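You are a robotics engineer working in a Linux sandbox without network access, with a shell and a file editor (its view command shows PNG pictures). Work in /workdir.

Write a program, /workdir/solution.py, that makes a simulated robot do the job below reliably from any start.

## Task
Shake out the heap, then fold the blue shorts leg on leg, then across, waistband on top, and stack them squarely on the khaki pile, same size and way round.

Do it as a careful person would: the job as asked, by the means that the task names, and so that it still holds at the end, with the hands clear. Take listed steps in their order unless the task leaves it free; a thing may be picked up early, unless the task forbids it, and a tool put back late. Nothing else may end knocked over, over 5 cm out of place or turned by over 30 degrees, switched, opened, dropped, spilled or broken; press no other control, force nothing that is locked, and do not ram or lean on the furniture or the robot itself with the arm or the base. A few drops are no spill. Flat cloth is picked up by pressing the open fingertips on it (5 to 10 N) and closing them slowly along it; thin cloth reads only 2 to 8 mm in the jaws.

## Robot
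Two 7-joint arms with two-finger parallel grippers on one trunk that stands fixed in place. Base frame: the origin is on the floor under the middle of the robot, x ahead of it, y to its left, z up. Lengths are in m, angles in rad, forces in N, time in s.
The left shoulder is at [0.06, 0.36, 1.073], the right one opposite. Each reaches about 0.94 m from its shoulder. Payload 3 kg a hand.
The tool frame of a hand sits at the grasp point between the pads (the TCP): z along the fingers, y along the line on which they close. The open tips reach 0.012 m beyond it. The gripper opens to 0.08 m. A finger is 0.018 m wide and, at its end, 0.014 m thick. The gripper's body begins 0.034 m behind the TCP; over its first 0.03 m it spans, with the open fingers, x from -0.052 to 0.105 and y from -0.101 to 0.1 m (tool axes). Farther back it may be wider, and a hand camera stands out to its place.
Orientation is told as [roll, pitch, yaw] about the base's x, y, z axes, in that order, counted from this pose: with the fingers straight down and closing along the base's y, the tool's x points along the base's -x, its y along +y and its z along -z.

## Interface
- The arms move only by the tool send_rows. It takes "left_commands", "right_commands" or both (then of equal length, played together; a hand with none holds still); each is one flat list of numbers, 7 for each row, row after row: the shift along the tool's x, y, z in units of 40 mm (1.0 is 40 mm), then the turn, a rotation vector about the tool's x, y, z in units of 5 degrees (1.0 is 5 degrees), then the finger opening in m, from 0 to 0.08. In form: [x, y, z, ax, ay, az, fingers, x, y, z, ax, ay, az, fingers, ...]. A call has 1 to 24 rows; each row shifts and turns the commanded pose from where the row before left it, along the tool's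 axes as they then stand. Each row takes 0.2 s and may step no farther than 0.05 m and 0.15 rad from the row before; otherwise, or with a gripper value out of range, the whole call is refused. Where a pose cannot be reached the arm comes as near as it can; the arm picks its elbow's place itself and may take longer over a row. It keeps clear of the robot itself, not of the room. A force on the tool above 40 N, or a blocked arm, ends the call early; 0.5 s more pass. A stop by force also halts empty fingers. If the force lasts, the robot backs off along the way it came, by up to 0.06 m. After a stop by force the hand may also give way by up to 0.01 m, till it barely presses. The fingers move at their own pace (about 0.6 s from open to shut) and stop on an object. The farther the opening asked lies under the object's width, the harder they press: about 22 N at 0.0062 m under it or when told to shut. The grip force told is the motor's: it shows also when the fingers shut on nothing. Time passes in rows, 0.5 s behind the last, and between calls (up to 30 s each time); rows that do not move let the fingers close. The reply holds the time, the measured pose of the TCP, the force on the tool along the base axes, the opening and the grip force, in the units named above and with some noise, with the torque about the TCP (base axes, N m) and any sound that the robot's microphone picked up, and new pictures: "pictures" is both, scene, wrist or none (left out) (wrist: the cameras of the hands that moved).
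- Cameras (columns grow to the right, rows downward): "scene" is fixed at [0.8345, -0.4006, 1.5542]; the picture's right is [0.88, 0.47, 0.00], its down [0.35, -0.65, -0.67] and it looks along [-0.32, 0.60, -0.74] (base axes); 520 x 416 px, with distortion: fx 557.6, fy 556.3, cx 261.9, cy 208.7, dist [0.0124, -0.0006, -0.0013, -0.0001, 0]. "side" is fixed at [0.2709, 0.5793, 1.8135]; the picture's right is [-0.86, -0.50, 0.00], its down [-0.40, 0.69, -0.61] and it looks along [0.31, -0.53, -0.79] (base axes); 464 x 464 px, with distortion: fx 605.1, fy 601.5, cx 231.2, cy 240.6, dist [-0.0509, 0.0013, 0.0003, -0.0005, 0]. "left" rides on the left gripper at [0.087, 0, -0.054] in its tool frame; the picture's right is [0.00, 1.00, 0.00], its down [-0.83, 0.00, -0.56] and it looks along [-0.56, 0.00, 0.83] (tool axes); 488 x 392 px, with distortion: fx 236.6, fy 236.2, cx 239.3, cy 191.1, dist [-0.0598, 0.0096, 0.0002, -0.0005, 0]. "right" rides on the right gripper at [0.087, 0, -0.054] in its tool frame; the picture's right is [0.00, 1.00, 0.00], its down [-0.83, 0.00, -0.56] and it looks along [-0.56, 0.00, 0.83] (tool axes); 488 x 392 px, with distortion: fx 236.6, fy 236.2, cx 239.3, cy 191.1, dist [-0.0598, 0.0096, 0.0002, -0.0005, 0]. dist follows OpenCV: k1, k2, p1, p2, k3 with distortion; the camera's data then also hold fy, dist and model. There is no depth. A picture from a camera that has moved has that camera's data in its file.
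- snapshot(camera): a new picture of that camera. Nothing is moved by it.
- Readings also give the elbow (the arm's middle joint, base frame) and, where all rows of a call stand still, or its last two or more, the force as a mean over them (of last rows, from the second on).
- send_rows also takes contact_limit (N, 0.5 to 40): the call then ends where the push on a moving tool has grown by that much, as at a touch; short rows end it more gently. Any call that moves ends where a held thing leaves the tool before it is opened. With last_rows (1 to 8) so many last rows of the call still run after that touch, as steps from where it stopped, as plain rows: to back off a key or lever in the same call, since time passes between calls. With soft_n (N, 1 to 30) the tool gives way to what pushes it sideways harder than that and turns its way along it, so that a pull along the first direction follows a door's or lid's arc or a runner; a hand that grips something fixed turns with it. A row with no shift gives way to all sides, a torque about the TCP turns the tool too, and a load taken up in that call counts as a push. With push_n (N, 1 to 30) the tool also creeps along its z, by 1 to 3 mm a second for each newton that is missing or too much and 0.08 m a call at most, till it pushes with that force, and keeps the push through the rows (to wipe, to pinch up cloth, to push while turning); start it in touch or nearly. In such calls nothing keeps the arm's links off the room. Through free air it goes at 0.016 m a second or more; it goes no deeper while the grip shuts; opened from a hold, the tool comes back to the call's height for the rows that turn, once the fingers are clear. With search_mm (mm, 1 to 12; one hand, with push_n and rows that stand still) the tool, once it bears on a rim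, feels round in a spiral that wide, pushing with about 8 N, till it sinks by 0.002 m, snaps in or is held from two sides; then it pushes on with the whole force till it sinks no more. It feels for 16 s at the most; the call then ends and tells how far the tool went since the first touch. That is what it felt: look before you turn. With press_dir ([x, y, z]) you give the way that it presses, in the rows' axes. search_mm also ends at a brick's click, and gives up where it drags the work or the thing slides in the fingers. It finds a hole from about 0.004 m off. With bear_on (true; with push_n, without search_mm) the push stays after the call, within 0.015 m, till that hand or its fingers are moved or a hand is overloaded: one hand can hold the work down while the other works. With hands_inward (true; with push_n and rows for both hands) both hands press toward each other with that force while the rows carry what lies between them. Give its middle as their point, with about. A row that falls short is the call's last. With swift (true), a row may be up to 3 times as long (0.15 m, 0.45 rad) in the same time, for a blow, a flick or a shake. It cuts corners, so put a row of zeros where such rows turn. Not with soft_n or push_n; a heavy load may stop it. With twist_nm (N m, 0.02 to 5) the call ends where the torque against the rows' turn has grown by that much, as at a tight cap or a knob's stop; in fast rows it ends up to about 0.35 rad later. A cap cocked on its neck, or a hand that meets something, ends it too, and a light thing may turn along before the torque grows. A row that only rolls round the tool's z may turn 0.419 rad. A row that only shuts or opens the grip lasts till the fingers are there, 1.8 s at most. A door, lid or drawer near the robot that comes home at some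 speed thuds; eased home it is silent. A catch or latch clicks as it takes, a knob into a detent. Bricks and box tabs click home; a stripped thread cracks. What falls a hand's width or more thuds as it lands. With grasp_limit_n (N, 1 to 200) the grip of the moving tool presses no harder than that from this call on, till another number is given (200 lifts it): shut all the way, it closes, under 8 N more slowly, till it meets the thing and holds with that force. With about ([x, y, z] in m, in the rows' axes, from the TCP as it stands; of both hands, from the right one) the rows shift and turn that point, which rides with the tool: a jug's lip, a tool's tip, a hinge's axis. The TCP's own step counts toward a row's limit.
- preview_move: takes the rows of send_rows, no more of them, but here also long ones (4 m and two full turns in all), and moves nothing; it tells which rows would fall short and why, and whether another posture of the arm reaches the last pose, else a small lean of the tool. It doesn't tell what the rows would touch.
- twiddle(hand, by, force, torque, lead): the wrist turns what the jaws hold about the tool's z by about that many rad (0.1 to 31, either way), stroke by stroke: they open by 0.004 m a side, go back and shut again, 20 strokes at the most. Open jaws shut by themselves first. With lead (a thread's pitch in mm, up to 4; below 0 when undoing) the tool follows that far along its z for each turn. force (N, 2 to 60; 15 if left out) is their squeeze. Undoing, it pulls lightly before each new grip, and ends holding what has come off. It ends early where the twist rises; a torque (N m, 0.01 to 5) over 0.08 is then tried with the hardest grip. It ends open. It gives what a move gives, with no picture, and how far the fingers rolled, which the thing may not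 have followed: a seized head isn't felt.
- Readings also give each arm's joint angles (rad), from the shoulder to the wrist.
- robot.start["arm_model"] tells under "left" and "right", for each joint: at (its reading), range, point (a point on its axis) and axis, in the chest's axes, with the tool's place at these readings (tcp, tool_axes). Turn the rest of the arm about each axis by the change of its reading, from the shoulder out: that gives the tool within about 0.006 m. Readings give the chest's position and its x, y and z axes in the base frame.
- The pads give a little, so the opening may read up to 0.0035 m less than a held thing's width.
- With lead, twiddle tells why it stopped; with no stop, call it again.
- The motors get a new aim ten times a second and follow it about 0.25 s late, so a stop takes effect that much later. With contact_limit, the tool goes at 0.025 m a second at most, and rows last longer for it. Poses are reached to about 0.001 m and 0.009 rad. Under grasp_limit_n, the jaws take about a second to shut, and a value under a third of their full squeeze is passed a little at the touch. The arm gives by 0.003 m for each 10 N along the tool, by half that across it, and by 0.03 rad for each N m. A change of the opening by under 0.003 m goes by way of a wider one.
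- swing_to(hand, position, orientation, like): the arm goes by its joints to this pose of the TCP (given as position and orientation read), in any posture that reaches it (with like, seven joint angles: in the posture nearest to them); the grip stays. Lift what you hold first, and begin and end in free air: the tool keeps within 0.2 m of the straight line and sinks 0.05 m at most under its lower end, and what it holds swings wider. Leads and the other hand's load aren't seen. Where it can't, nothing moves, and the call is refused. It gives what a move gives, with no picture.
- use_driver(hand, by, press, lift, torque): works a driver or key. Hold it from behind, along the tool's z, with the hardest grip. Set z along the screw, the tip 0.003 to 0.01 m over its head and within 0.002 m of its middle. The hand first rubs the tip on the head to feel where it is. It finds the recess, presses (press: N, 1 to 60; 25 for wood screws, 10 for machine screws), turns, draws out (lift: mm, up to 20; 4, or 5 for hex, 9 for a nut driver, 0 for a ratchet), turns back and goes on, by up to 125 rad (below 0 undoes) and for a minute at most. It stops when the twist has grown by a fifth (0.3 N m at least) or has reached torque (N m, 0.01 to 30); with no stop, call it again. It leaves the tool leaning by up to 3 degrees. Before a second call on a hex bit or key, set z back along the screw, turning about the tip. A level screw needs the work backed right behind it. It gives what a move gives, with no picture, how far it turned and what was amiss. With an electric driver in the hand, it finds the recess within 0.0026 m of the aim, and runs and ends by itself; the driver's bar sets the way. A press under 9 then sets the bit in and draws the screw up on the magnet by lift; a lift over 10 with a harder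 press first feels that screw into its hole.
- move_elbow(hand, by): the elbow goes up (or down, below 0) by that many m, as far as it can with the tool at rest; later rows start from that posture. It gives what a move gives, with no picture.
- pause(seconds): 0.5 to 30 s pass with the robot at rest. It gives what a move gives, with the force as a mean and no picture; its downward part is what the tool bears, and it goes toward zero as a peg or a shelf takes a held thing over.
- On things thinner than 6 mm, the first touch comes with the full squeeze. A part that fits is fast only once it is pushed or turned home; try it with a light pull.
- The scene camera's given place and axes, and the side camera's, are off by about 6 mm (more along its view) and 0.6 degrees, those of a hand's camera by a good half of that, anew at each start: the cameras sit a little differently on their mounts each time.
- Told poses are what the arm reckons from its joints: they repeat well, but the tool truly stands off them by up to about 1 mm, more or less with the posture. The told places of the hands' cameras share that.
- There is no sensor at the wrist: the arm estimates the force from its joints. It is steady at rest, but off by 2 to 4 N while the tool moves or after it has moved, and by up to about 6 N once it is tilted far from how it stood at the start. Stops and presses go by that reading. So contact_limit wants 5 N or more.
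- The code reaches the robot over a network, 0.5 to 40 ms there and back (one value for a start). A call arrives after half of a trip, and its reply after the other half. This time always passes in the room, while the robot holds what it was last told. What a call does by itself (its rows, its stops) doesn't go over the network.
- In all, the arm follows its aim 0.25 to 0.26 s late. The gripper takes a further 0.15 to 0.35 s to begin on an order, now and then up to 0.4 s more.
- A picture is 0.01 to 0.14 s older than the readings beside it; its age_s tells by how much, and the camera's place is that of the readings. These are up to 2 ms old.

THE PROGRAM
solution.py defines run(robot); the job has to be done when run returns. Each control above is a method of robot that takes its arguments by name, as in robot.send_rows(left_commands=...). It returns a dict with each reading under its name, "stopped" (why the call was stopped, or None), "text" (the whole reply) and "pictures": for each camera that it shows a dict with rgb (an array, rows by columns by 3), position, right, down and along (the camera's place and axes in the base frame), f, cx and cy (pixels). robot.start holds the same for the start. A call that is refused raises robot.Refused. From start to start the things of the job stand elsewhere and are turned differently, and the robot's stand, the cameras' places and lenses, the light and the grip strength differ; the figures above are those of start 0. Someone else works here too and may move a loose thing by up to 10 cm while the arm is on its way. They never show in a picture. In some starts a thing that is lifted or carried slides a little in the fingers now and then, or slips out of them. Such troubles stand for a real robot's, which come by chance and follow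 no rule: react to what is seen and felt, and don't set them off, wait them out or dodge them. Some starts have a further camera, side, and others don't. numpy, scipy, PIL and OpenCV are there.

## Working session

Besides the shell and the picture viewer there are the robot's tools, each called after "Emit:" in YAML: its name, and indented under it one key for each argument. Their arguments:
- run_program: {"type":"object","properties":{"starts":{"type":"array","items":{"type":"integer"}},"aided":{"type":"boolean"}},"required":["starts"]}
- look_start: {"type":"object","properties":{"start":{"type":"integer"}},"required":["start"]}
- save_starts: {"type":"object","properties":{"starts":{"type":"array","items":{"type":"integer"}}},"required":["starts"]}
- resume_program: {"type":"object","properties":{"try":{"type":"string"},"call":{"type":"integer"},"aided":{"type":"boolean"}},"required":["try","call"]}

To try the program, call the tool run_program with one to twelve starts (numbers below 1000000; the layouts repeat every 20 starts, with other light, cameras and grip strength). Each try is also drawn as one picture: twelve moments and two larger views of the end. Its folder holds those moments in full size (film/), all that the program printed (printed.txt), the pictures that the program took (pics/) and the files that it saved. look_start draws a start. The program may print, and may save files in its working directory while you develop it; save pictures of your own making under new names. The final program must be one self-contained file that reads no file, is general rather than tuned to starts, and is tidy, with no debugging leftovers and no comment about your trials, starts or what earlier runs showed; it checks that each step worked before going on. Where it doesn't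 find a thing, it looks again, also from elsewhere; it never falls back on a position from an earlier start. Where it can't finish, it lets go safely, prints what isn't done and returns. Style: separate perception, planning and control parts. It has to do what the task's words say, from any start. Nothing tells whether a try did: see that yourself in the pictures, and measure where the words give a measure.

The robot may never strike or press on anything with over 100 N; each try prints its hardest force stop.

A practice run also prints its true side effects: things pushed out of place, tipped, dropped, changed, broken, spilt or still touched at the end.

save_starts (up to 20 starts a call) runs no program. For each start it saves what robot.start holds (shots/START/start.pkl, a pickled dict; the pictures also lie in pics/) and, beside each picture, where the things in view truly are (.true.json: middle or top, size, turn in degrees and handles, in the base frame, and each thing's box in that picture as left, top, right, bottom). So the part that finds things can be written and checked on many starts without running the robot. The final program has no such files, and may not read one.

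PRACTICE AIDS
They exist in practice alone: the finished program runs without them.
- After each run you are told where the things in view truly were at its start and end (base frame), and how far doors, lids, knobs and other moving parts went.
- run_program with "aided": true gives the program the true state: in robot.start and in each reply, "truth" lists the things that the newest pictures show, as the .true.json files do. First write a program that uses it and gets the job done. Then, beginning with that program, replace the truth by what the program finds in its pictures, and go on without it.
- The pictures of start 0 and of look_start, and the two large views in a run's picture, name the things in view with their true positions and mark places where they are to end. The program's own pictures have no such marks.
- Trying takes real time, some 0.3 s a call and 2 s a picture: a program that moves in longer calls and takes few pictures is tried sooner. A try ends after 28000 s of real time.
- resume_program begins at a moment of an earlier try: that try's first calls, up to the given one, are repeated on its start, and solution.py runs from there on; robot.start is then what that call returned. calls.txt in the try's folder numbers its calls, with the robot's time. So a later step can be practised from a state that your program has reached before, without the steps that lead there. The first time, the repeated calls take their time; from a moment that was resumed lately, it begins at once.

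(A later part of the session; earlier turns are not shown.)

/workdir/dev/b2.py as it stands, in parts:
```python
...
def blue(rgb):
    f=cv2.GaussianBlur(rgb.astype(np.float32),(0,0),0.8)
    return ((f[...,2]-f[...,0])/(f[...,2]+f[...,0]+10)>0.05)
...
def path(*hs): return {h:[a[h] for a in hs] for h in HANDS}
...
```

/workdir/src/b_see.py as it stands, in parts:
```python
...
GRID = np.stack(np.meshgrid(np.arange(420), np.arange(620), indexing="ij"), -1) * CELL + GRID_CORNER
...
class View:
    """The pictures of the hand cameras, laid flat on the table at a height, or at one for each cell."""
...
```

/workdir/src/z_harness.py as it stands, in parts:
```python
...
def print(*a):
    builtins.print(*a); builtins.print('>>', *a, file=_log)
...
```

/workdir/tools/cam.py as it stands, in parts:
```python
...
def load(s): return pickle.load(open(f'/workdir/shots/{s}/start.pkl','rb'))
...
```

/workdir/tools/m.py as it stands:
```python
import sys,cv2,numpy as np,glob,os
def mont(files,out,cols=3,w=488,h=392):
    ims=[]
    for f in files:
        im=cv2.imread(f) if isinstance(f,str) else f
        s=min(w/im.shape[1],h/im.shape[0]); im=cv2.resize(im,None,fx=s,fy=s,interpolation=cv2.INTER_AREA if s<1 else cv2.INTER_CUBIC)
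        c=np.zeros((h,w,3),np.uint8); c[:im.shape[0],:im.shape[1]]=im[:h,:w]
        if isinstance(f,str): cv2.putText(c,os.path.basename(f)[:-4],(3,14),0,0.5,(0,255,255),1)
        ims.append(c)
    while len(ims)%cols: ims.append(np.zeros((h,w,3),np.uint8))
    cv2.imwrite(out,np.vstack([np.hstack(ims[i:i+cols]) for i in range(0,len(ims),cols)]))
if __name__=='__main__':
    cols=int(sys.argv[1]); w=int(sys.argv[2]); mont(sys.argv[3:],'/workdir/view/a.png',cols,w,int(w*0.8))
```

View /workdir/view/a.png

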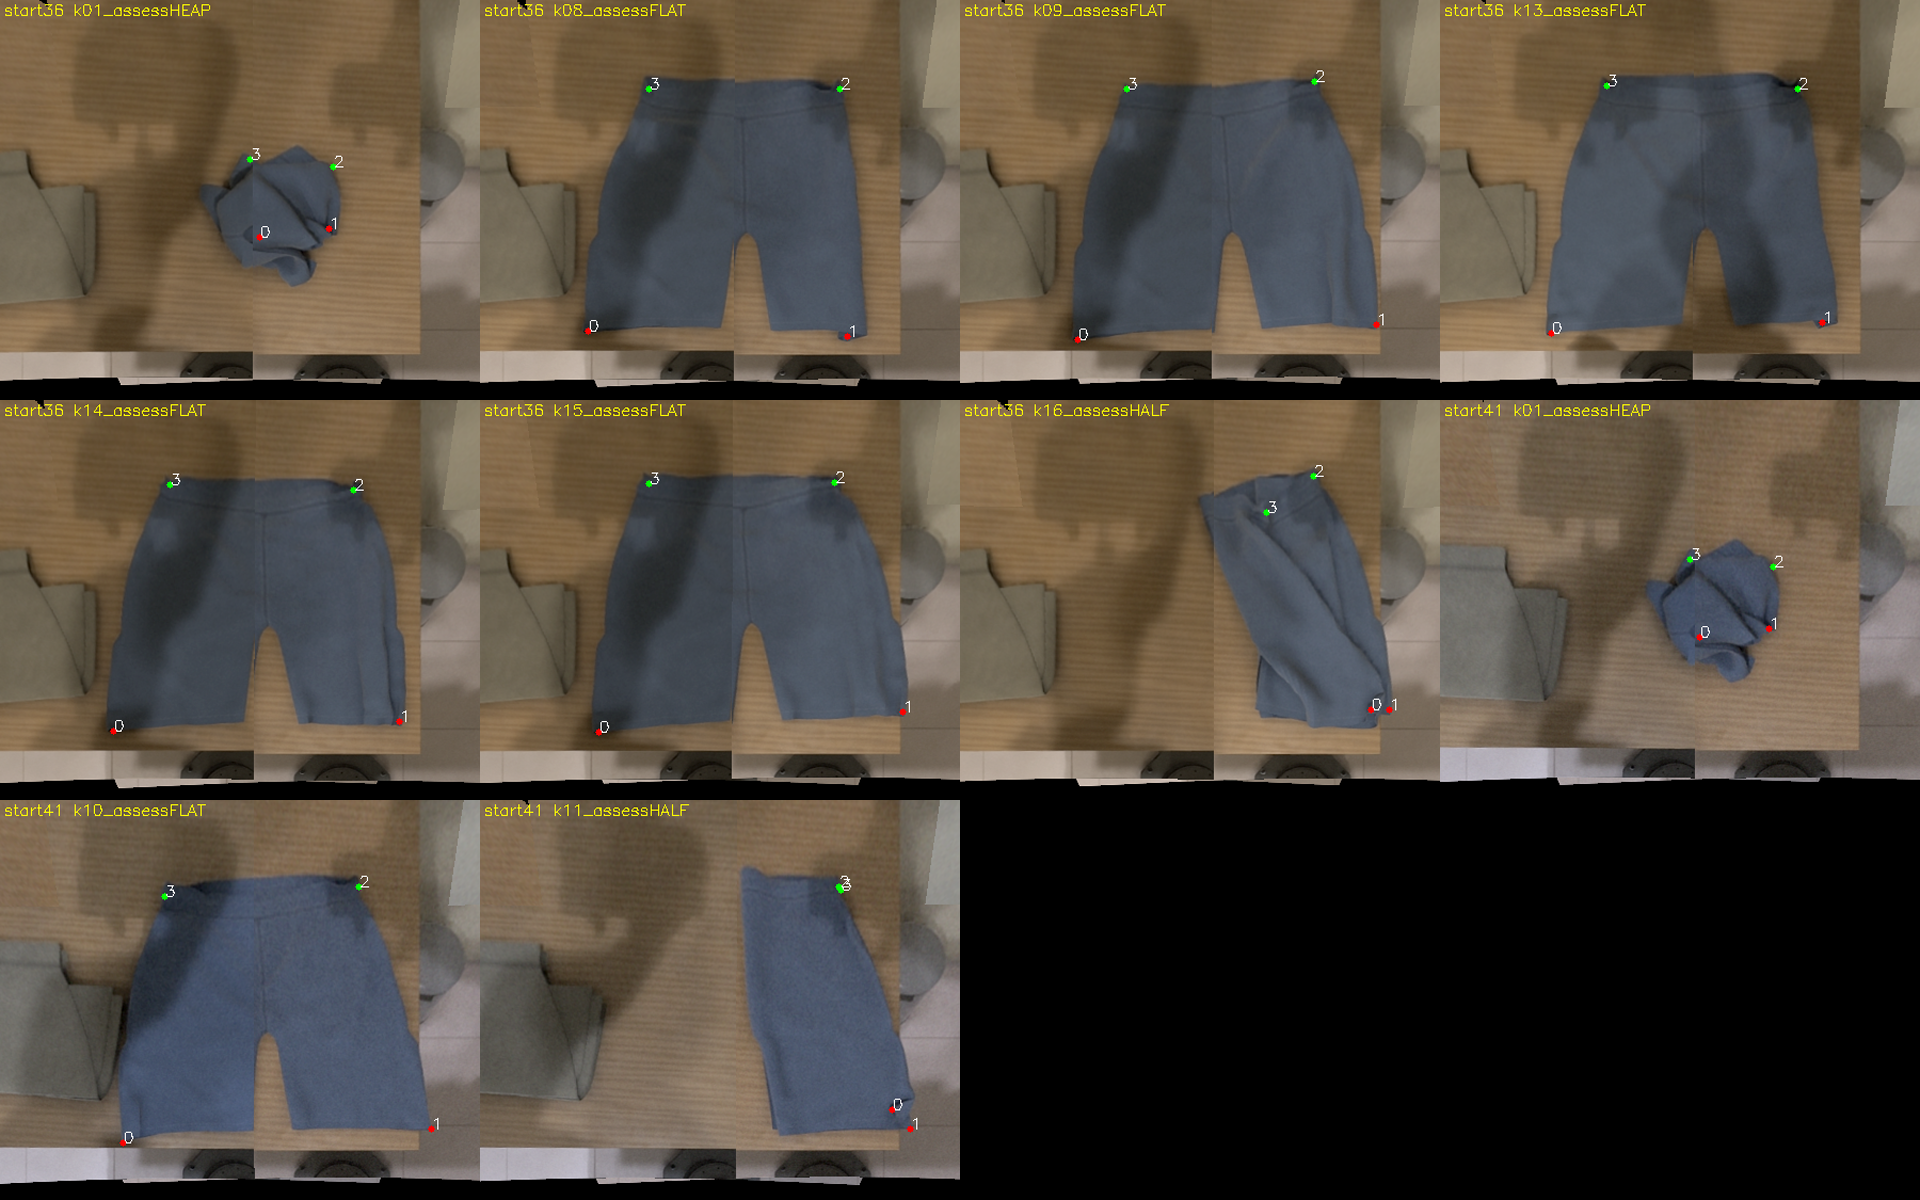

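```bash
cd /workdir; for s in 36 41 33; do echo "== $s"; sed -n '/STEP fold_legs/,/KEEP/p' runs/018_start$s/log.txt | grep -v '^   q' | cut -c1-260 | head -24; done; python tools/cls.py '018_start*/k*assessHALF.pkl'; grep -i 'force' runs/018_start34/calls.txt runs/018_start34/printed.txt | head
```

```text
== 36
STEP fold_legs after call 131 t 361.9
#132 send 9r real 6 t 365.9 L[0.6662, 0.2199, 0.982] g0.0801 F[-0.1, -0.3, 0.9] R[0.3703, 0.1961, 0.979] g0.0801 F[0.7, 2.0, 1.8]
#133 send 9r real 6 t 368.2 L[0.7058, 0.2198, 0.7681] g0.0381 F[0.0, -0.5, 2.9] R[0.3589, 0.3903, 0.7661] g0.04 F[-1.2, 0.4, 5.8]
   T [[0.329, 0.418, 0.751], [0.366, -0.161, 0.766], [0.795, -0.035, 0.779], [0.794, 0.314, 0.774]] neck [0.817, 0.142, 0.753] open 0.91 top 0.785
#134 send 8r real 17 t 370.8 L[0.7073, 0.2049, 0.7644] g0.0042 F[-1.2, 3.2, 6.6] R[0.3706, 0.3798, 0.7662] g0.0042 F[-0.2, 2.2, 4.7]
   T [[0.354, 0.395, 0.751], [0.366, -0.161, 0.766], [0.795, -0.035, 0.779], [0.785, 0.303, 0.778]] neck [0.819, 0.14, 0.753] open 0.89 top 0.786
#135 send 16r real 36 t 375.3 L[0.7174, -0.0583, 0.78] g0.0028 F[-0.6, 0.7, 1.7] R[0.3813, -0.1407, 0.7868] g0.0039 F[0.5, 1.6, 3.2]
   T [[0.4, -0.118, 0.774], [0.369, -0.17, 0.764], [0.808, -0.032, 0.778], [0.739, 0.055, 0.79]] neck [0.782, 0.147, 0.754] open 0.46 top 0.795
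#136 send 5r real 16 t 378.3 L[0.7193, -0.0838, 0.8885] g0.0798 F[-1.7, -0.6, 1.1] R[0.3622, -0.1615, 0.8943] g0.0801 F[-0.7, 0.9, 0.9]
   T [[0.371, -0.14, 0.79], [0.369, -0.175, 0.761], [0.807, -0.032, 0.778], [0.739, 0.056, 0.79]] neck [0.783, 0.147, 0.754] open 0.47 top 0.794
STEP assess after call 136 t 378.3
#137 send 2r real 2 t 379.6 L[0.7192, -0.0838, 0.8884] g0.0798 F[-0.3, -1.4, 1.2] R[0.3917, -0.2025, 0.962] g0.0801 F[-1.3, 1.6, 0.2]
#138 swin 0r real 6 t 383.6 L[0.7192, -0.0838, 0.8883] g0.0798 F[-0.3, -0.3, 0.7] R[0.4595, -0.3, 1.1202] g0.0801 F[1.0, 0.0, -1.0]
#139 send 7r real 4 t 386.8 L[0.4397, 0.3294, 1.1692] g0.0798 F[-0.1, 0.3, 0.9] R[0.4408, -0.022, 1.1697] g0.0801 F[0.4, 0.0, -0.3]
KEEP 16 assessHALF after call 141
== 41
STEP fold_legs after call 78 t 203.2
#79 send 9r real 5 t 205.9 L[0.655, 0.3422, 0.9812] g0.0796 F[-0.8, 0.6, 0.7] R[0.3702, 0.1974, 0.9793] g0.0799 F[-0.6, 0.2, -0.8]
#80 send 9r real 14 t 208.2 L[0.6946, 0.343, 0.7674] g0.0376 F[-0.1, -0.2, 1.1] R[0.3303, 0.3813, 0.766] g0.04 F[0.1, 0.8, 2.6]
   T [[0.309, 0.407, 0.752], [0.333, -0.178, 0.749], [0.787, -0.042, 0.775], [0.769, 0.322, 0.781]] neck [0.798, 0.148, 0.759] open 0.92 top 0.787
#81 send 8r real 41 t 210.4 L[0.6963, 0.3278, 0.7651] g0.0038 F[0.7, 2.0, 5.9] R[0.341, 0.3707, 0.7658] g0.0043 F[-2.5, 2.6, 4.3]
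   T [[0.334, 0.384, 0.753], [0.333, -0.178, 0.75], [0.787, -0.042, 0.775], [0.77, 0.322, 0.782]] neck [0.798, 0.148, 0.759] open 0.91 top 0.788
#82 send 16r real 81 t 214.5 L[0.703, -0.0514, 0.7779] g0.0038 F[-2.4, 0.3, 0.0] R[0.3526, -0.1547, 0.7849] g0.0043 F[2.4, 2.0, 0.0]
   T [[0.365, -0.137, 0.778], [0.334, -0.179, 0.739], [0.787, -0.044, 0.77], [0.781, -0.045, 0.764]] neck [0.796, 0.128, 0.779] open 0.46 top 0.798
#83 send 5r real 28 t 217.3 L[0.7039, -0.0755, 0.885] g0.0799 F[-0.2, -0.6, -0.6] R[0.3382, -0.1714, 0.8943] g0.0797 F[-0.5, 1.0, 0.2]
   T [[0.37, -0.141, 0.776], [0.334, -0.177, 0.737], [0.787, -0.043, 0.771], [0.781, -0.045, 0.766]] neck [0.796, 0.129, 0.776] open 0.46 top 0.784
STEP assess after call 83 t 217.3
#84 send 2r real 2 t 218.5 L[0.7042, -0.0749, 0.8854] g0.0799 F[-0.8, -0.1, -1.0] R[0.3751, -0.2099, 0.9608] g0.0797 F[-0.7, 1.6, -0.2]
#85 swin 0r real 9 t 223.6 L[0.704, -0.0754, 0.8852] g0.0799 F[-0.9, 0.4, -0.8] R[0.4596, -0.2999, 1.1199] g0.0797 F[-0.7, 1.0, -1.5]
#86 send 7r real 6 t 226.5 L[0.441, 0.3276, 1.17] g0.0799 F[0.1, -1.3, -0.8] R[0.4404, -0.0221, 1.1711] g0.0797 F[-2.7, 1.4, 0.6]
KEEP 11 assessHALF after call 88
== 33
STEP fold_legs after call 49 t 122.6
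#50 send 9r real 3 t 126.0 L[0.6662, 0.3422, 0.98] g0.08 F[1.1, -3.3, -0.2] R[0.3698, 0.1995, 0.9807] g0.08 F[-0.4, -2.4, -1.2]
#51 send 9r real 11 t 129.1 L[0.7072, 0.3421, 0.7668] g0.0378 F[-1.4, -1.8, 0.1] R[0.3467, 0.4241, 0.7675] g0.04 F[-0.4, 0.3, 2.1]
   T [[0.338, -0.16, 0.759], [0.334, 0.45, 0.751], [0.795, 0.327, 0.775], [0.796, -0.042, 0.772]] neck [0.802, 0.14, 0.761] open 0.93 top 0.775
#52 send 8r real 19 t 131.2 L[0.7078, 0.3262, 0.7651] g0.0088 F[-3.1, -0.2, 5.6] R[0.3598, 0.4148, 0.7673] g0.0034 F[-0.1, -0.6, 5.5]
   T [[0.338, -0.16, 0.759], [0.362, 0.428, 0.751], [0.792, 0.329, 0.775], [0.796, -0.042, 0.772]] neck [0.803, 0.14, 0.761] open 0.91 top 0.775
#53 send 16r real 54 t 136.9 L[0.7106, -0.0483, 0.7771] g0.0067 F[-2.6, -4.8, 0.3] R[0.3581, -0.1436, 0.7849] g0.0034 F[5.1, 1.0, -1.1]
   T [[0.338, -0.162, 0.757], [0.372, -0.134, 0.77], [0.786, -0.041, 0.783], [0.798, -0.042, 0.771]] neck [0.804, 0.135, 0.761] open 0.47 top 0.796
#54 send 5r real 16 t 139.3 L[0.7107, -0.0729, 0.8857] g0.08 F[-0.1, -2.9, 0.1] R[0.3366, -0.1639, 0.8921] g0.08 F[-0.5, -0.2, -1.7]
   T [[0.339, -0.166, 0.757], [0.372, -0.134, 0.77], [0.791, -0.041, 0.78], [0.799, -0.042, 0.77]] neck [0.804, 0.136, 0.76] open 0.47 top 0.791
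STEP assess after call 54 t 139.3
#55 send 2r real 1 t 140.2 L[0.7107, -0.0732, 0.8855] g0.08 F[-0.8, -3.1, 0.0] R[0.3741, -0.2059, 0.9598] g0.08 F[-0.1, -1.3, -1.2]
#56 swin 0r real 5 t 145.6 L[0.7108, -0.073, 0.8855] g0.08 F[-1.0, -2.5, -0.4] R[0.4599, -0.3002, 1.1198] g0.08 F[-0.2, -2.2, -0.1]
#57 send 7r real 3 t 148.0 L[0.4384, 0.3311, 1.1679] g0.08 F[-0.7, -1.9, -0.6] R[0.4407, -0.0188, 1.1707] g0.08 F[0.2, -1.0, 0.7]
KEEP 7 assessHALF after call 59
018_start33/k07_assessHALF A0.115 far None near None diag ['2:17', '0:0'] tip ['0:0'] half 2.3/13 [0.801 0.143] 1
018_start33/k10_assessHALF A0.078 far None near None diag None tip ['3:22']
018_start34/k09_assessHALF A0.114 far None near None diag ['2:17', '0:2'] tip ['0:2'] half 3.0/14 [0.808 0.138] 1
018_start34/k12_assessHALF A0.081 far None near None diag None tip ['3:23']
018_start35/k08_assessHALF A0.112 far None near None diag None tip ['0:22'] half 3.6/12 [0.792 0.138] 1
018_start35/k11_assessHALF A0.078 far None near None diag None tip ['2:23']
018_start36/k16_assessHALF A0.110 far None near None diag None tip ['0:5'] half 9.1/35 [0.797 0.142] 4
018_start37/k13_assessHALF A0.119 far None near None diag None tip ['1:10'] half 5.0/19 [0.795 0.143] 1
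018_start37/k20_assessHALF A0.087 far None near None diag None tip ['1:17']
018_start41/k11_assessHALF A0.115 far None near None diag None tip ['0:20'] half 4.8/41 [0.78  0.141] 3
runs/018_start34/printed.txt:Setback: stopped in row 5 (left hand): the force on the tool passed its limit at 40 N (the readings are from after the stop); the commanded pose is now the measured one.
runs/018_start34/printed.txt:Setback: stopped in row 7 (left hand): the force on the tool passed its limit at 40 N (the readings are from after the stop); the commanded pose is now the measured one.
```

```bash
cd /workdir; python tools/kv.py 5 384 '018_start3[0-2]/k*assess[FL]*.pkl' '018_start3[789]/k*assess[FL]*.pkl' '018_start40/k*assess[FL]*.pkl'; python -c "
import cv2;print(cv2.imread('/workdir/view/a.png').shape)"
```

```text
(2560, 1920, 3)
```

View /workdir/view/a.png

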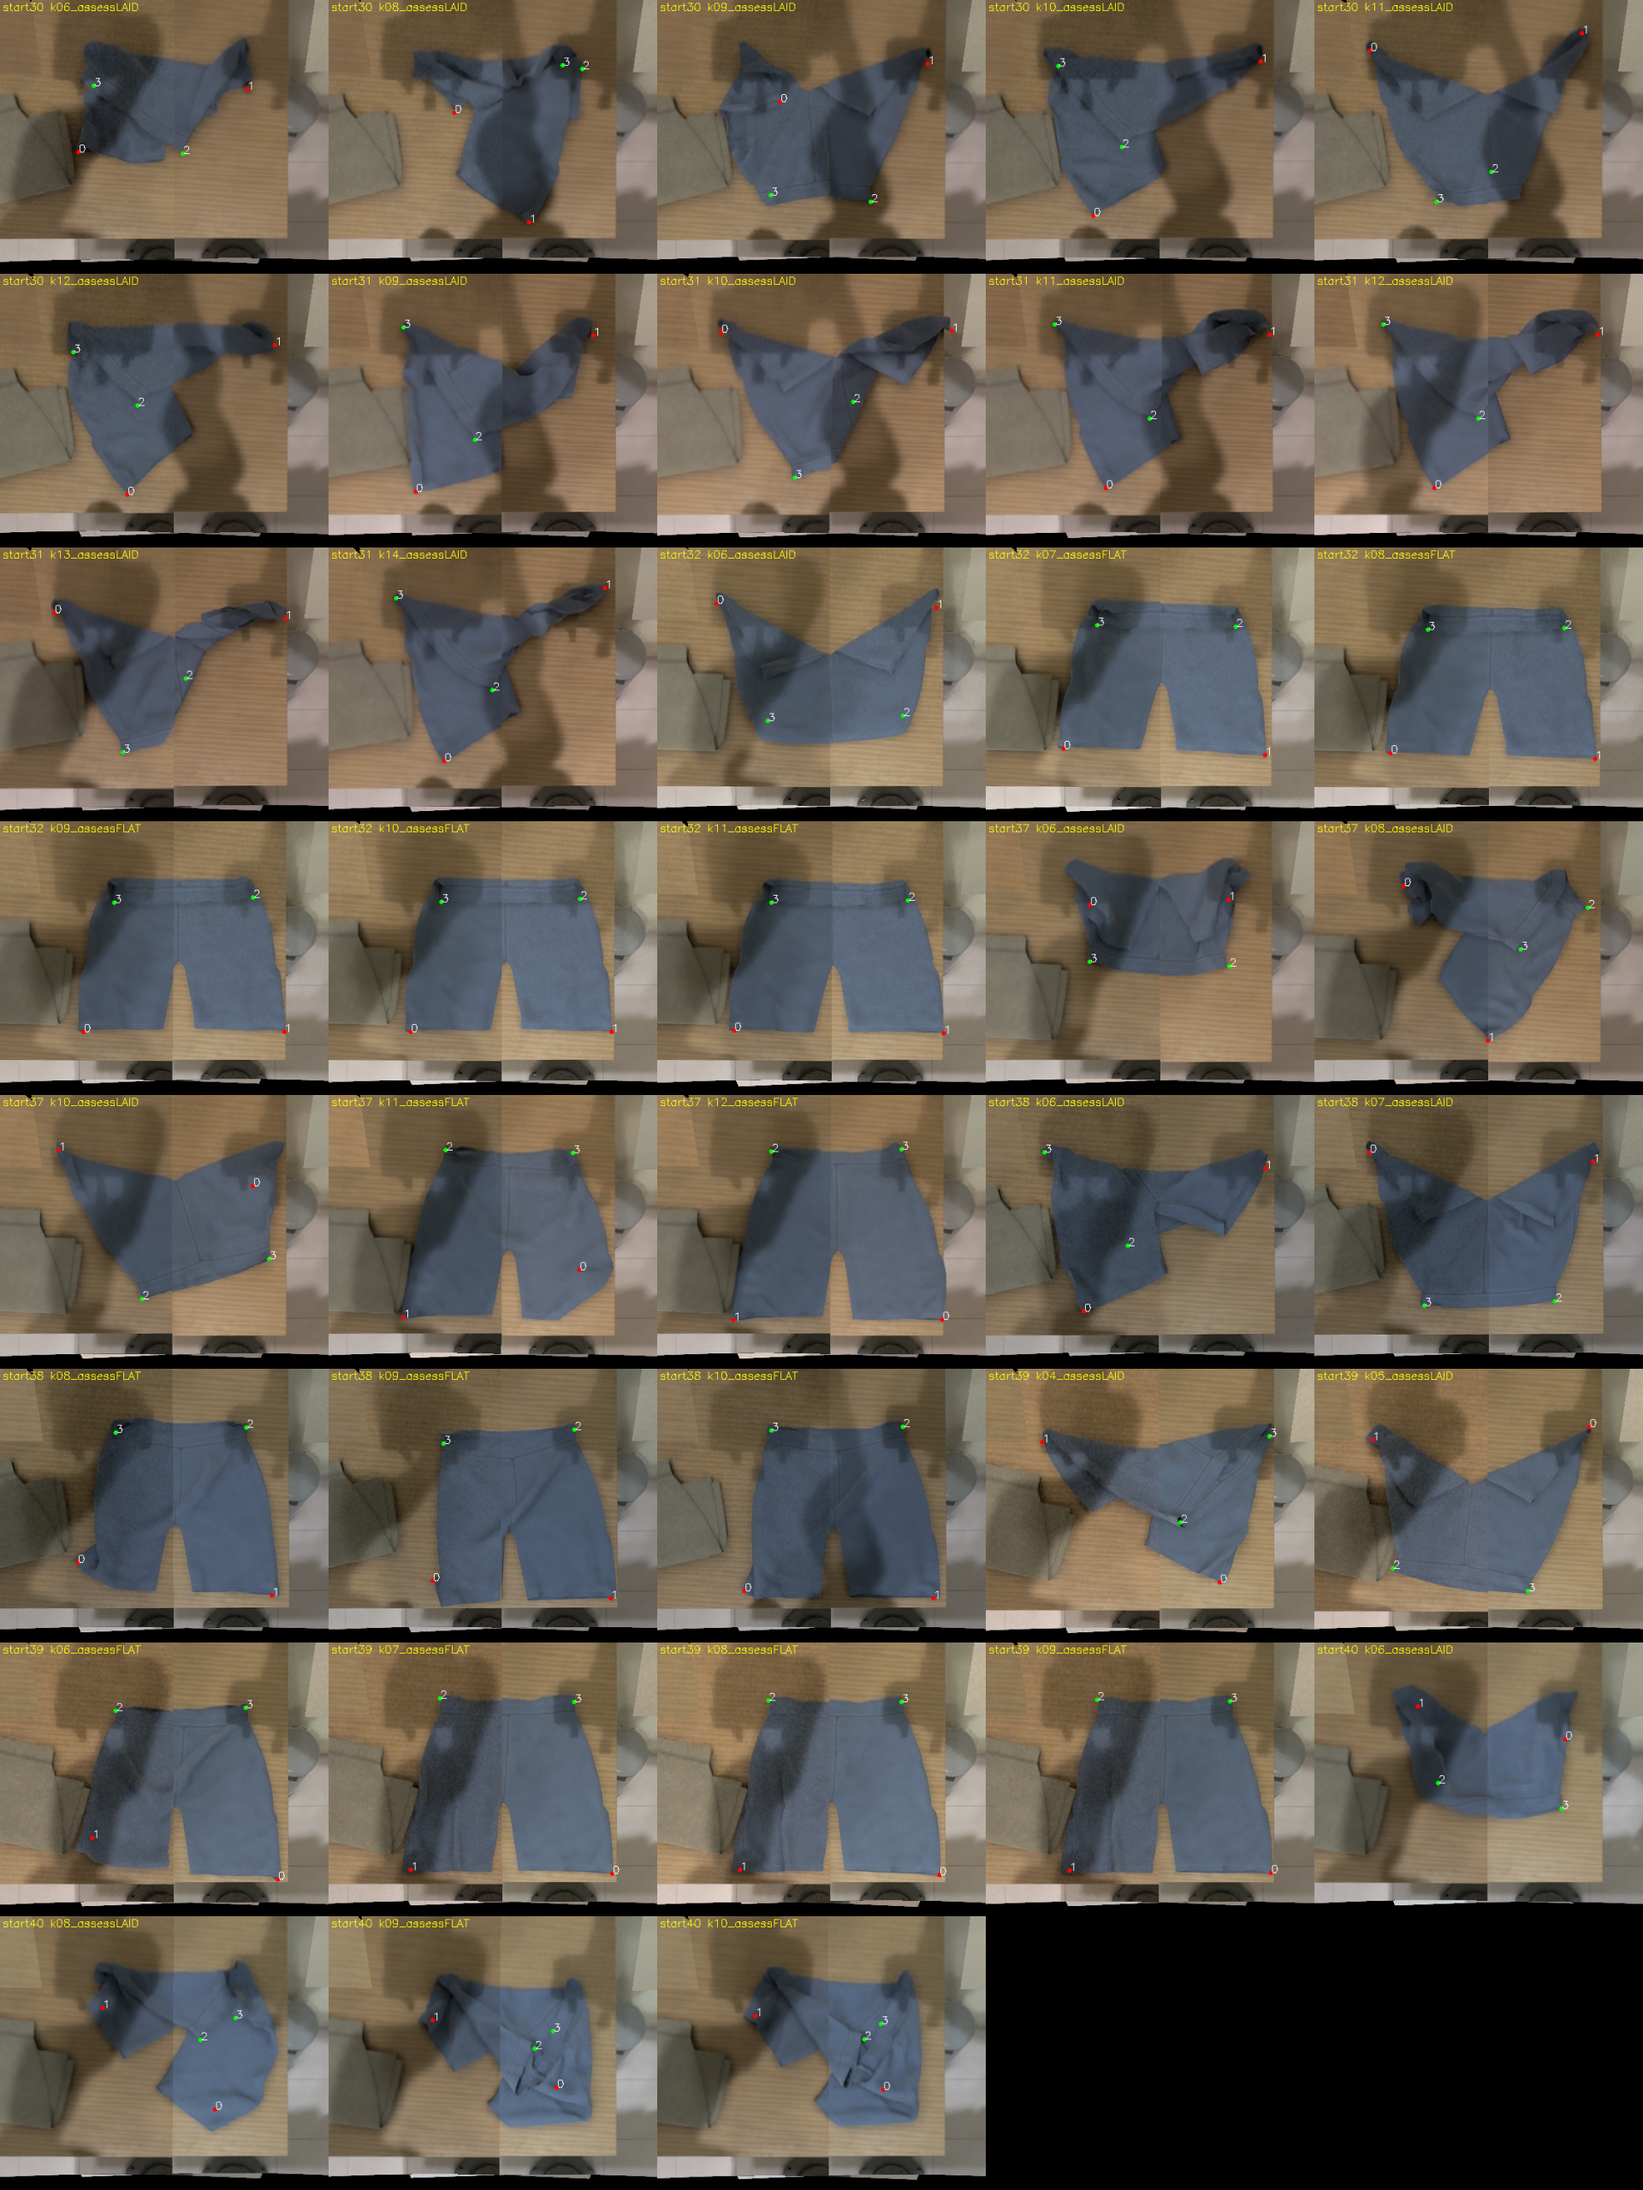

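```bash
cd /workdir; cat tools/cls.py; python tools/cls.py '018_start*/k*assessFLAT.pkl'; python - <<'E'
import sys; sys.path.insert(0,'/workdir/tools')
from cls import *
import cv2
ims=[]
for f,c in (('018_start39/k07_assessFLAT','left'),('018_start39/k09_assessFLAT','left'),('018_start38/k08_assessFLAT','left'),('018_start38/k10_assessFLAT','left'),('018_start36/k13_assessFLAT','right')):
    d=pickle.load(open(f'/workdir/runs/{f}.pkl','rb')); im=d['pics'][c]['rgb'][40:330,90:400,::-1]
    im=(255*(im/255.)**0.7).astype(np.uint8); ims.append(cv2.resize(im,None,fx=2,fy=2,interpolation=cv2.INTER_CUBIC))
d=pickle.load(open('/workdir/runs/018_start36/k15_assessFLAT.pkl','rb')); v=s.View(list(d['pics'].values()))
m=np.clip((v.warmth[::-1,::-1]+0.3)*400,0,255).astype(np.uint8); m=np.dstack([m,m,(v.blue[::-1,::-1]*255).astype(np.uint8)])[:, 150:]
ims.append(cv2.resize(m,ims[0].shape[1::-1]))
cv2.imwrite('/workdir/view/a.png',np.vstack([np.hstack(ims[:3]),np.hstack(ims[3:])]))
E
```

```text
import sys,glob,pickle,numpy as np
sys.path.insert(0,'/workdir')
import types; s=types.ModuleType('sol'); sys.modules['sol']=s
exec(''.join(open(f'/workdir/src/{n}.py').read() for n in('a_head','b_see','c_plan','d_ctl','e_job')),s.__dict__)
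if __name__=='__main__':
  for f in [f for a in sys.argv[1:] for f in sorted(glob.glob('/workdir/runs/'+a))]:
    d=pickle.load(open(f,'rb')); sh=s.View(list(d['pics'].values())).shorts
    if not sh.area: continue
    T=np.array(d['truth']['own_corners'])[:,:2] if d['truth'] else None
    def who(ps):
        if ps is None: return None
        return [f"{np.linalg.norm(T-p,axis=1).argmin()}:{np.linalg.norm(T-p,axis=1).min()*100:.0f}" if T is not None else p.round(2).tolist() for p in ps]
    fl=sh.fit_whole(s.FLAT_SHAPE,[0.0]) if sh.area>0.16 else None; hf=sh.fit_whole(s.HALF_SHAPE,[0.0]) if 0.085<sh.area<0.135 else None
    print(f[14:-4],f'A{sh.area:.3f}','far',who(s.find_waistband(sh,0)),'near',who(s.find_waistband(sh,np.pi)),'diag',who(s.find_diagonal(sh)),'tip',who([sh.tip(-s.X_AXIS)]),
      *(f'{n} {x.typical*1000:.1f}/{x.worst*1000:.0f} {x.frame.origin.round(3)} {np.degrees(x.frame.heading):.0f}' for n,x in (('flat',fl),('half',hf)) if x and x.typical<0.02))
018_start32/k07_assessFLAT A0.189 far ['3:6', '2:5'] near None diag ['3:6', '1:1'] tip ['1:1'] flat 17.9/62 [0.856 0.141] -2
018_start32/k08_assessFLAT A0.191 far ['3:6', '2:5'] near None diag ['3:5', '1:5'] tip ['1:5'] flat 17.2/64 [0.842 0.143] -2
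018_start32/k09_assessFLAT A0.195 far ['3:6', '2:5'] near None diag ['3:5', '1:9'] tip ['1:9'] flat 14.7/53 [0.84  0.139] -0
018_start32/k10_assessFLAT A0.196 far ['3:6', '2:5'] near None diag ['3:5', '1:9'] tip ['1:9'] flat 13.9/52 [0.838 0.143] -0
018_start32/k11_assessFLAT A0.198 far ['3:5', '2:5'] near None diag None tip ['1:19'] flat 13.8/59 [0.835 0.143] -0
018_start33/k06_assessFLAT A0.222 far ['2:1', '3:1'] near None diag ['1:2', '3:0'] tip ['1:2'] flat 3.7/15 [0.8   0.141] 1
018_start34/k08_assessFLAT A0.223 far ['2:4', '3:5'] near None diag ['1:3', '3:4'] tip ['1:3'] flat 4.7/19 [0.802 0.142] 2
018_start35/k07_assessFLAT A0.222 far ['3:1', '2:1'] near None diag ['0:2', '2:0'] tip ['0:2'] flat 3.2/21 [0.786 0.148] 2
018_start36/k08_assessFLAT A0.196 far ['3:1', '2:0'] near None diag ['3:1', '1:0'] tip ['1:0'] flat 14.0/69 [0.795 0.133] -1
018_start36/k09_assessFLAT A0.211 far ['3:0', '2:1'] near None diag ['0:5', '2:1'] tip ['0:5'] flat 7.0/30 [0.792 0.138] 2
018_start36/k13_assessFLAT A0.202 far ['3:1', '2:1'] near None diag ['0:1', '2:0'] tip ['0:1'] flat 12.4/59 [0.804 0.144] 2
018_start36/k14_assessFLAT A0.206 far ['3:0', '2:1'] near None diag ['0:6', '2:1'] tip ['0:6'] flat 8.2/42 [0.801 0.139] 1
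018_start36/k15_assessFLAT A0.217 far ['3:1', '2:0'] near None diag ['0:6', '2:1'] tip ['0:6'] flat 4.2/20 [0.808 0.141] 3
018_start37/k11_assessFLAT A0.204 far ['2:1', '3:0'] near None diag ['2:0', '0:16'] tip ['0:16'] flat 11.7/97 [0.797 0.13 ] -1
018_start37/k12_assessFLAT A0.218 far ['2:1', '3:1'] near None diag ['2:1', '0:16'] tip ['0:16'] flat 4.5/17 [0.798 0.129] -1
018_start38/k08_assessFLAT A0.202 far ['3:3', '2:0'] near None diag ['3:2', '1:0'] tip ['1:0'] flat 12.3/69 [0.803 0.146] -2
018_start38/k09_assessFLAT A0.196 far ['3:2', '2:1'] near None diag ['0:8', '2:1'] tip ['0:8'] flat 18.3/98 [0.776 0.146] 2
018_start38/k10_assessFLAT A0.206 far ['3:1', '2:1'] near None diag ['0:4', '2:1'] tip ['0:4'] flat 11.1/66 [0.785 0.146] -0
018_start39/k06_assessFLAT A0.200 far ['2:1', '3:0'] near None diag ['2:1', '0:0'] tip ['0:0'] flat 13.6/76 [0.771 0.148] 0
018_start39/k07_assessFLAT A0.216 far ['2:1', '3:1'] near None diag ['2:1', '0:2'] tip ['0:2'] flat 7.8/35 [0.785 0.148] -0
018_start39/k08_assessFLAT A0.215 far ['2:1', '3:1'] near None diag ['2:1', '0:1'] tip ['0:1'] flat 8.5/37 [0.783 0.146] -1
018_start39/k09_assessFLAT A0.217 far ['2:2', '3:1'] near None diag ['2:1', '0:17'] tip ['0:17'] flat 7.9/33 [0.782 0.144] -0
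018_start40/k09_assessFLAT A0.134 far ['1:12', '3:15'] near None diag None tip ['0:15']
018_start40/k10_assessFLAT A0.140 far None near None diag None tip ['0:15']
018_start41/k10_assessFLAT A0.224 far ['3:2', '2:1'] near None diag ['0:1', '2:1'] tip ['0:1'] flat 5.0/20 [0.791 0.136] 2
```

View /workdir/view/a.png

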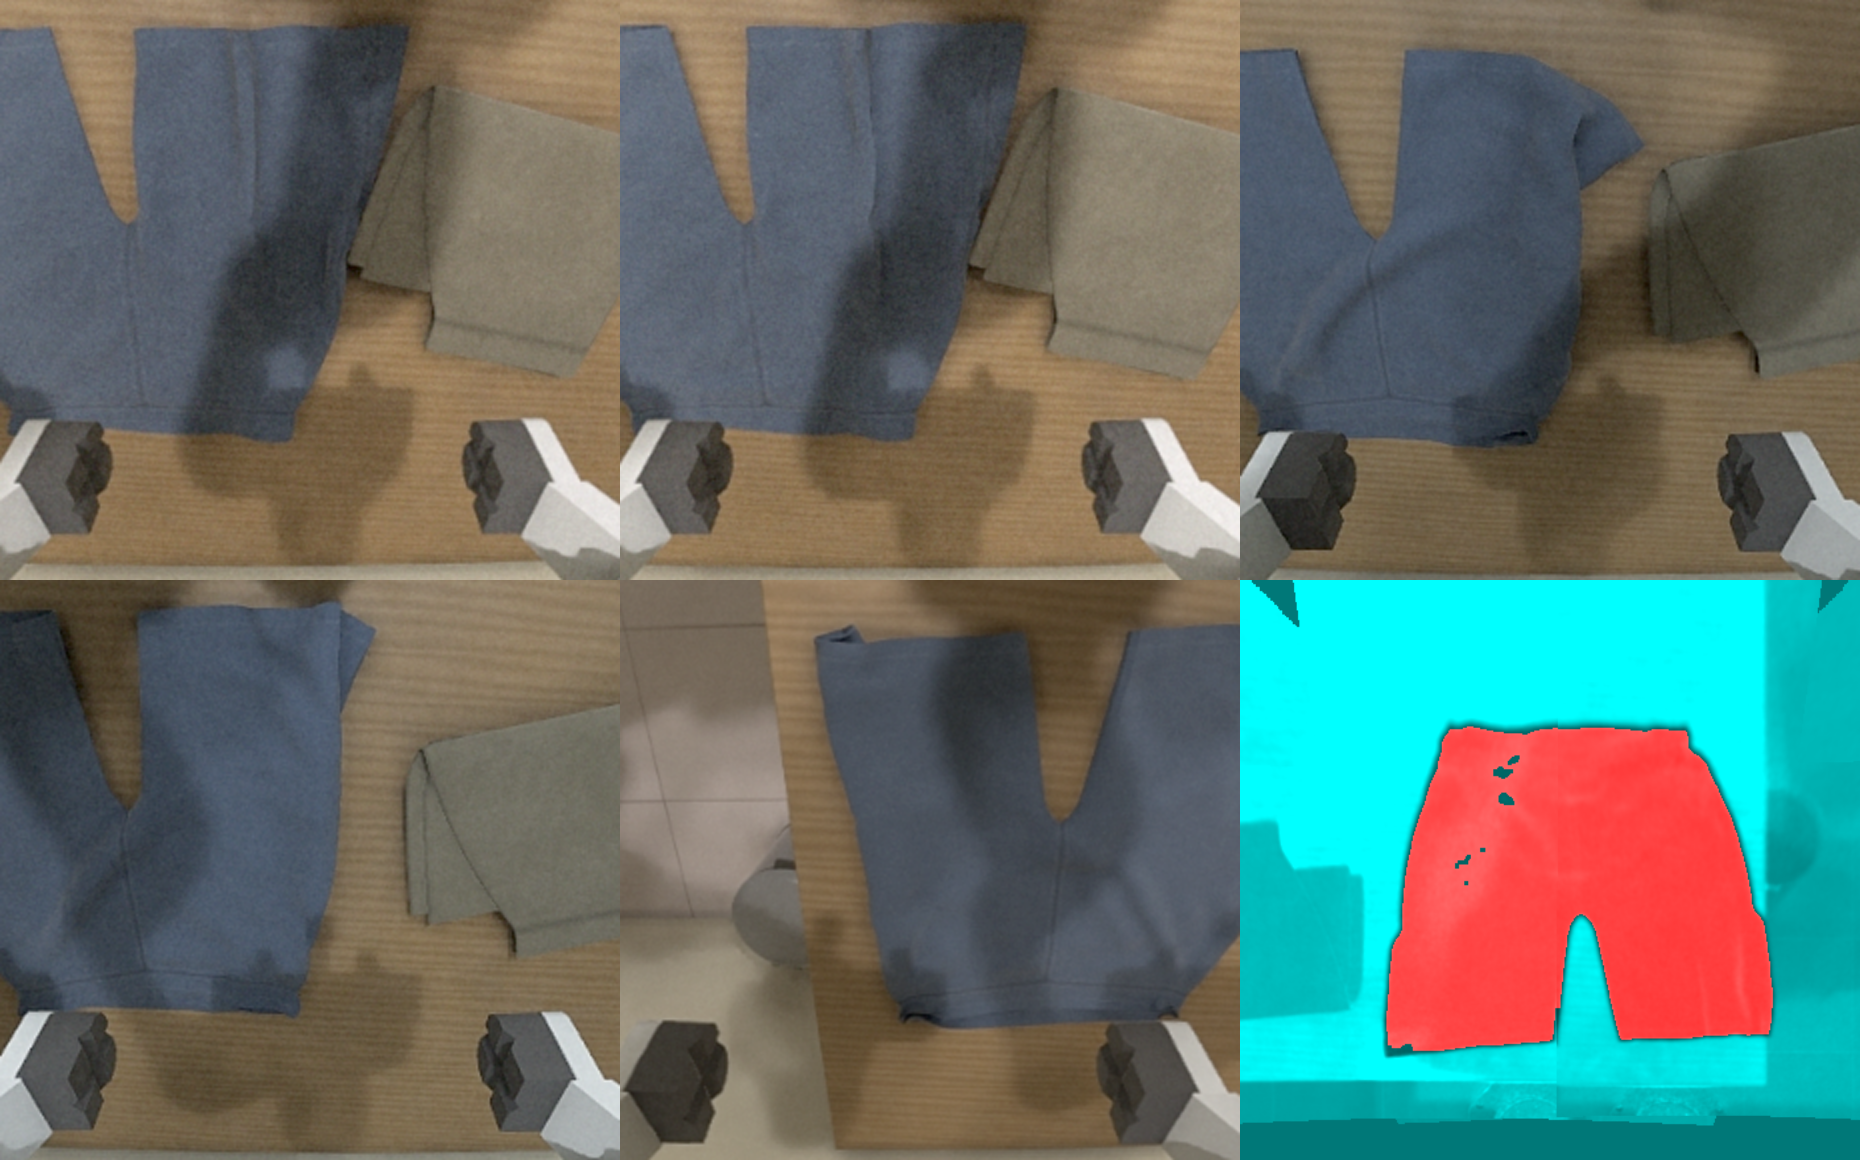

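```bash
cd /workdir; python - <<'E'
import sys; sys.path.insert(0,'/workdir/tools')
from cls import *
import cv2
for r in sorted(glob.glob('/workdir/runs/01[78]_start*')):
    fs=sorted(glob.glob(r+'/k*assess*.pkl'))
    if not fs: continue
    d=pickle.load(open(fs[-1],'rb'))
    out=[]
    for h in ('left','right'):
        v=s.View([d['pics'][h]])
        b=v.blue.astype(np.uint8); cs,_=cv2.findContours(b,cv2.RETR_EXTERNAL,cv2.CHAIN_APPROX_NONE); b=cv2.drawContours(b.copy(),cs,-1,1,-1)
        core=cv2.erode(b,np.ones((7,7)))>0; far=(cv2.dilate(b,np.ones((11,11)))==0)&v.seen
        w=v.warmth; on=far&s.ON_TABLE; off=far&~s.ON_TABLE&(s.GRID[...,0]>0.24)&(s.GRID[...,1]>-0.22)&(s.GRID[...,1]<0.6)
        out.append(f"blue med {np.median(w[core]):.2f} p99.5 {np.percentile(w[core],99.5):.2f} | table p0.5 {np.percentile(w[on],0.5):.2f} wood {np.percentile(w[on],70):.2f} | off p1 {np.percentile(w[off],1):.2f}")
    print(r[-6:],' || '.join(out))
E
```

```text
tart30 blue med -0.16 p99.5 -0.09 | table p0.5 0.12 wood 0.33 | off p1 0.06 || blue med -0.15 p99.5 -0.07 | table p0.5 0.12 wood 0.33 | off p1 0.03
tart31 blue med -0.16 p99.5 -0.09 | table p0.5 -0.02 wood 0.33 | off p1 0.06 || blue med -0.14 p99.5 -0.07 | table p0.5 0.13 wood 0.34 | off p1 0.04
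tart32 blue med -0.17 p99.5 -0.10 | table p0.5 0.11 wood 0.32 | off p1 0.05 || blue med -0.18 p99.5 -0.10 | table p0.5 0.10 wood 0.31 | off p1 0.01
tart33 blue med -0.16 p99.5 -0.09 | table p0.5 0.12 wood 0.32 | off p1 0.06 || blue med -0.14 p99.5 -0.09 | table p0.5 0.25 wood 0.34 | off p1 0.05
tart34 blue med -0.22 p99.5 -0.14 | table p0.5 0.06 wood 0.27 | off p1 0.01 || blue med -0.25 p99.5 -0.17 | table p0.5 0.11 wood 0.24 | off p1 -0.06
tart35 blue med -0.22 p99.5 -0.12 | table p0.5 0.06 wood 0.27 | off p1 0.00 || blue med -0.17 p99.5 -0.11 | table p0.5 0.19 wood 0.29 | off p1 -0.01
tart36 blue med -0.12 p99.5 -0.05 | table p0.5 0.16 wood 0.37 | off p1 0.10 || blue med -0.14 p99.5 -0.07 | table p0.5 0.14 wood 0.35 | off p1 0.06
tart37 blue med -0.18 p99.5 -0.11 | table p0.5 0.23 wood 0.31 | off p1 0.04 || blue med -0.11 p99.5 -0.04 | table p0.5 0.25 wood 0.34 | off p1 0.05
tart38 blue med -0.20 p99.5 -0.12 | table p0.5 0.08 wood 0.29 | off p1 0.02 || blue med -0.22 p99.5 -0.15 | table p0.5 0.06 wood 0.27 | off p1 -0.03
tart39 blue med -0.13 p99.5 -0.05 | table p0.5 0.14 wood 0.35 | off p1 0.08 || blue med -0.17 p99.5 -0.09 | table p0.5 0.10 wood 0.32 | off p1 0.02
tart40 blue med -0.19 p99.5 -0.09 | table p0.5 0.08 wood 0.28 | off p1 0.02 || blue med -0.23 p99.5 -0.12 | table p0.5 0.05 wood 0.25 | off p1 -0.05
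tart41 blue med -0.25 p99.5 -0.15 | table p0.5 0.03 wood 0.24 | off p1 -0.03 || blue med -0.19 p99.5 -0.09 | table p0.5 0.07 wood 0.29 | off p1 -0.01
```

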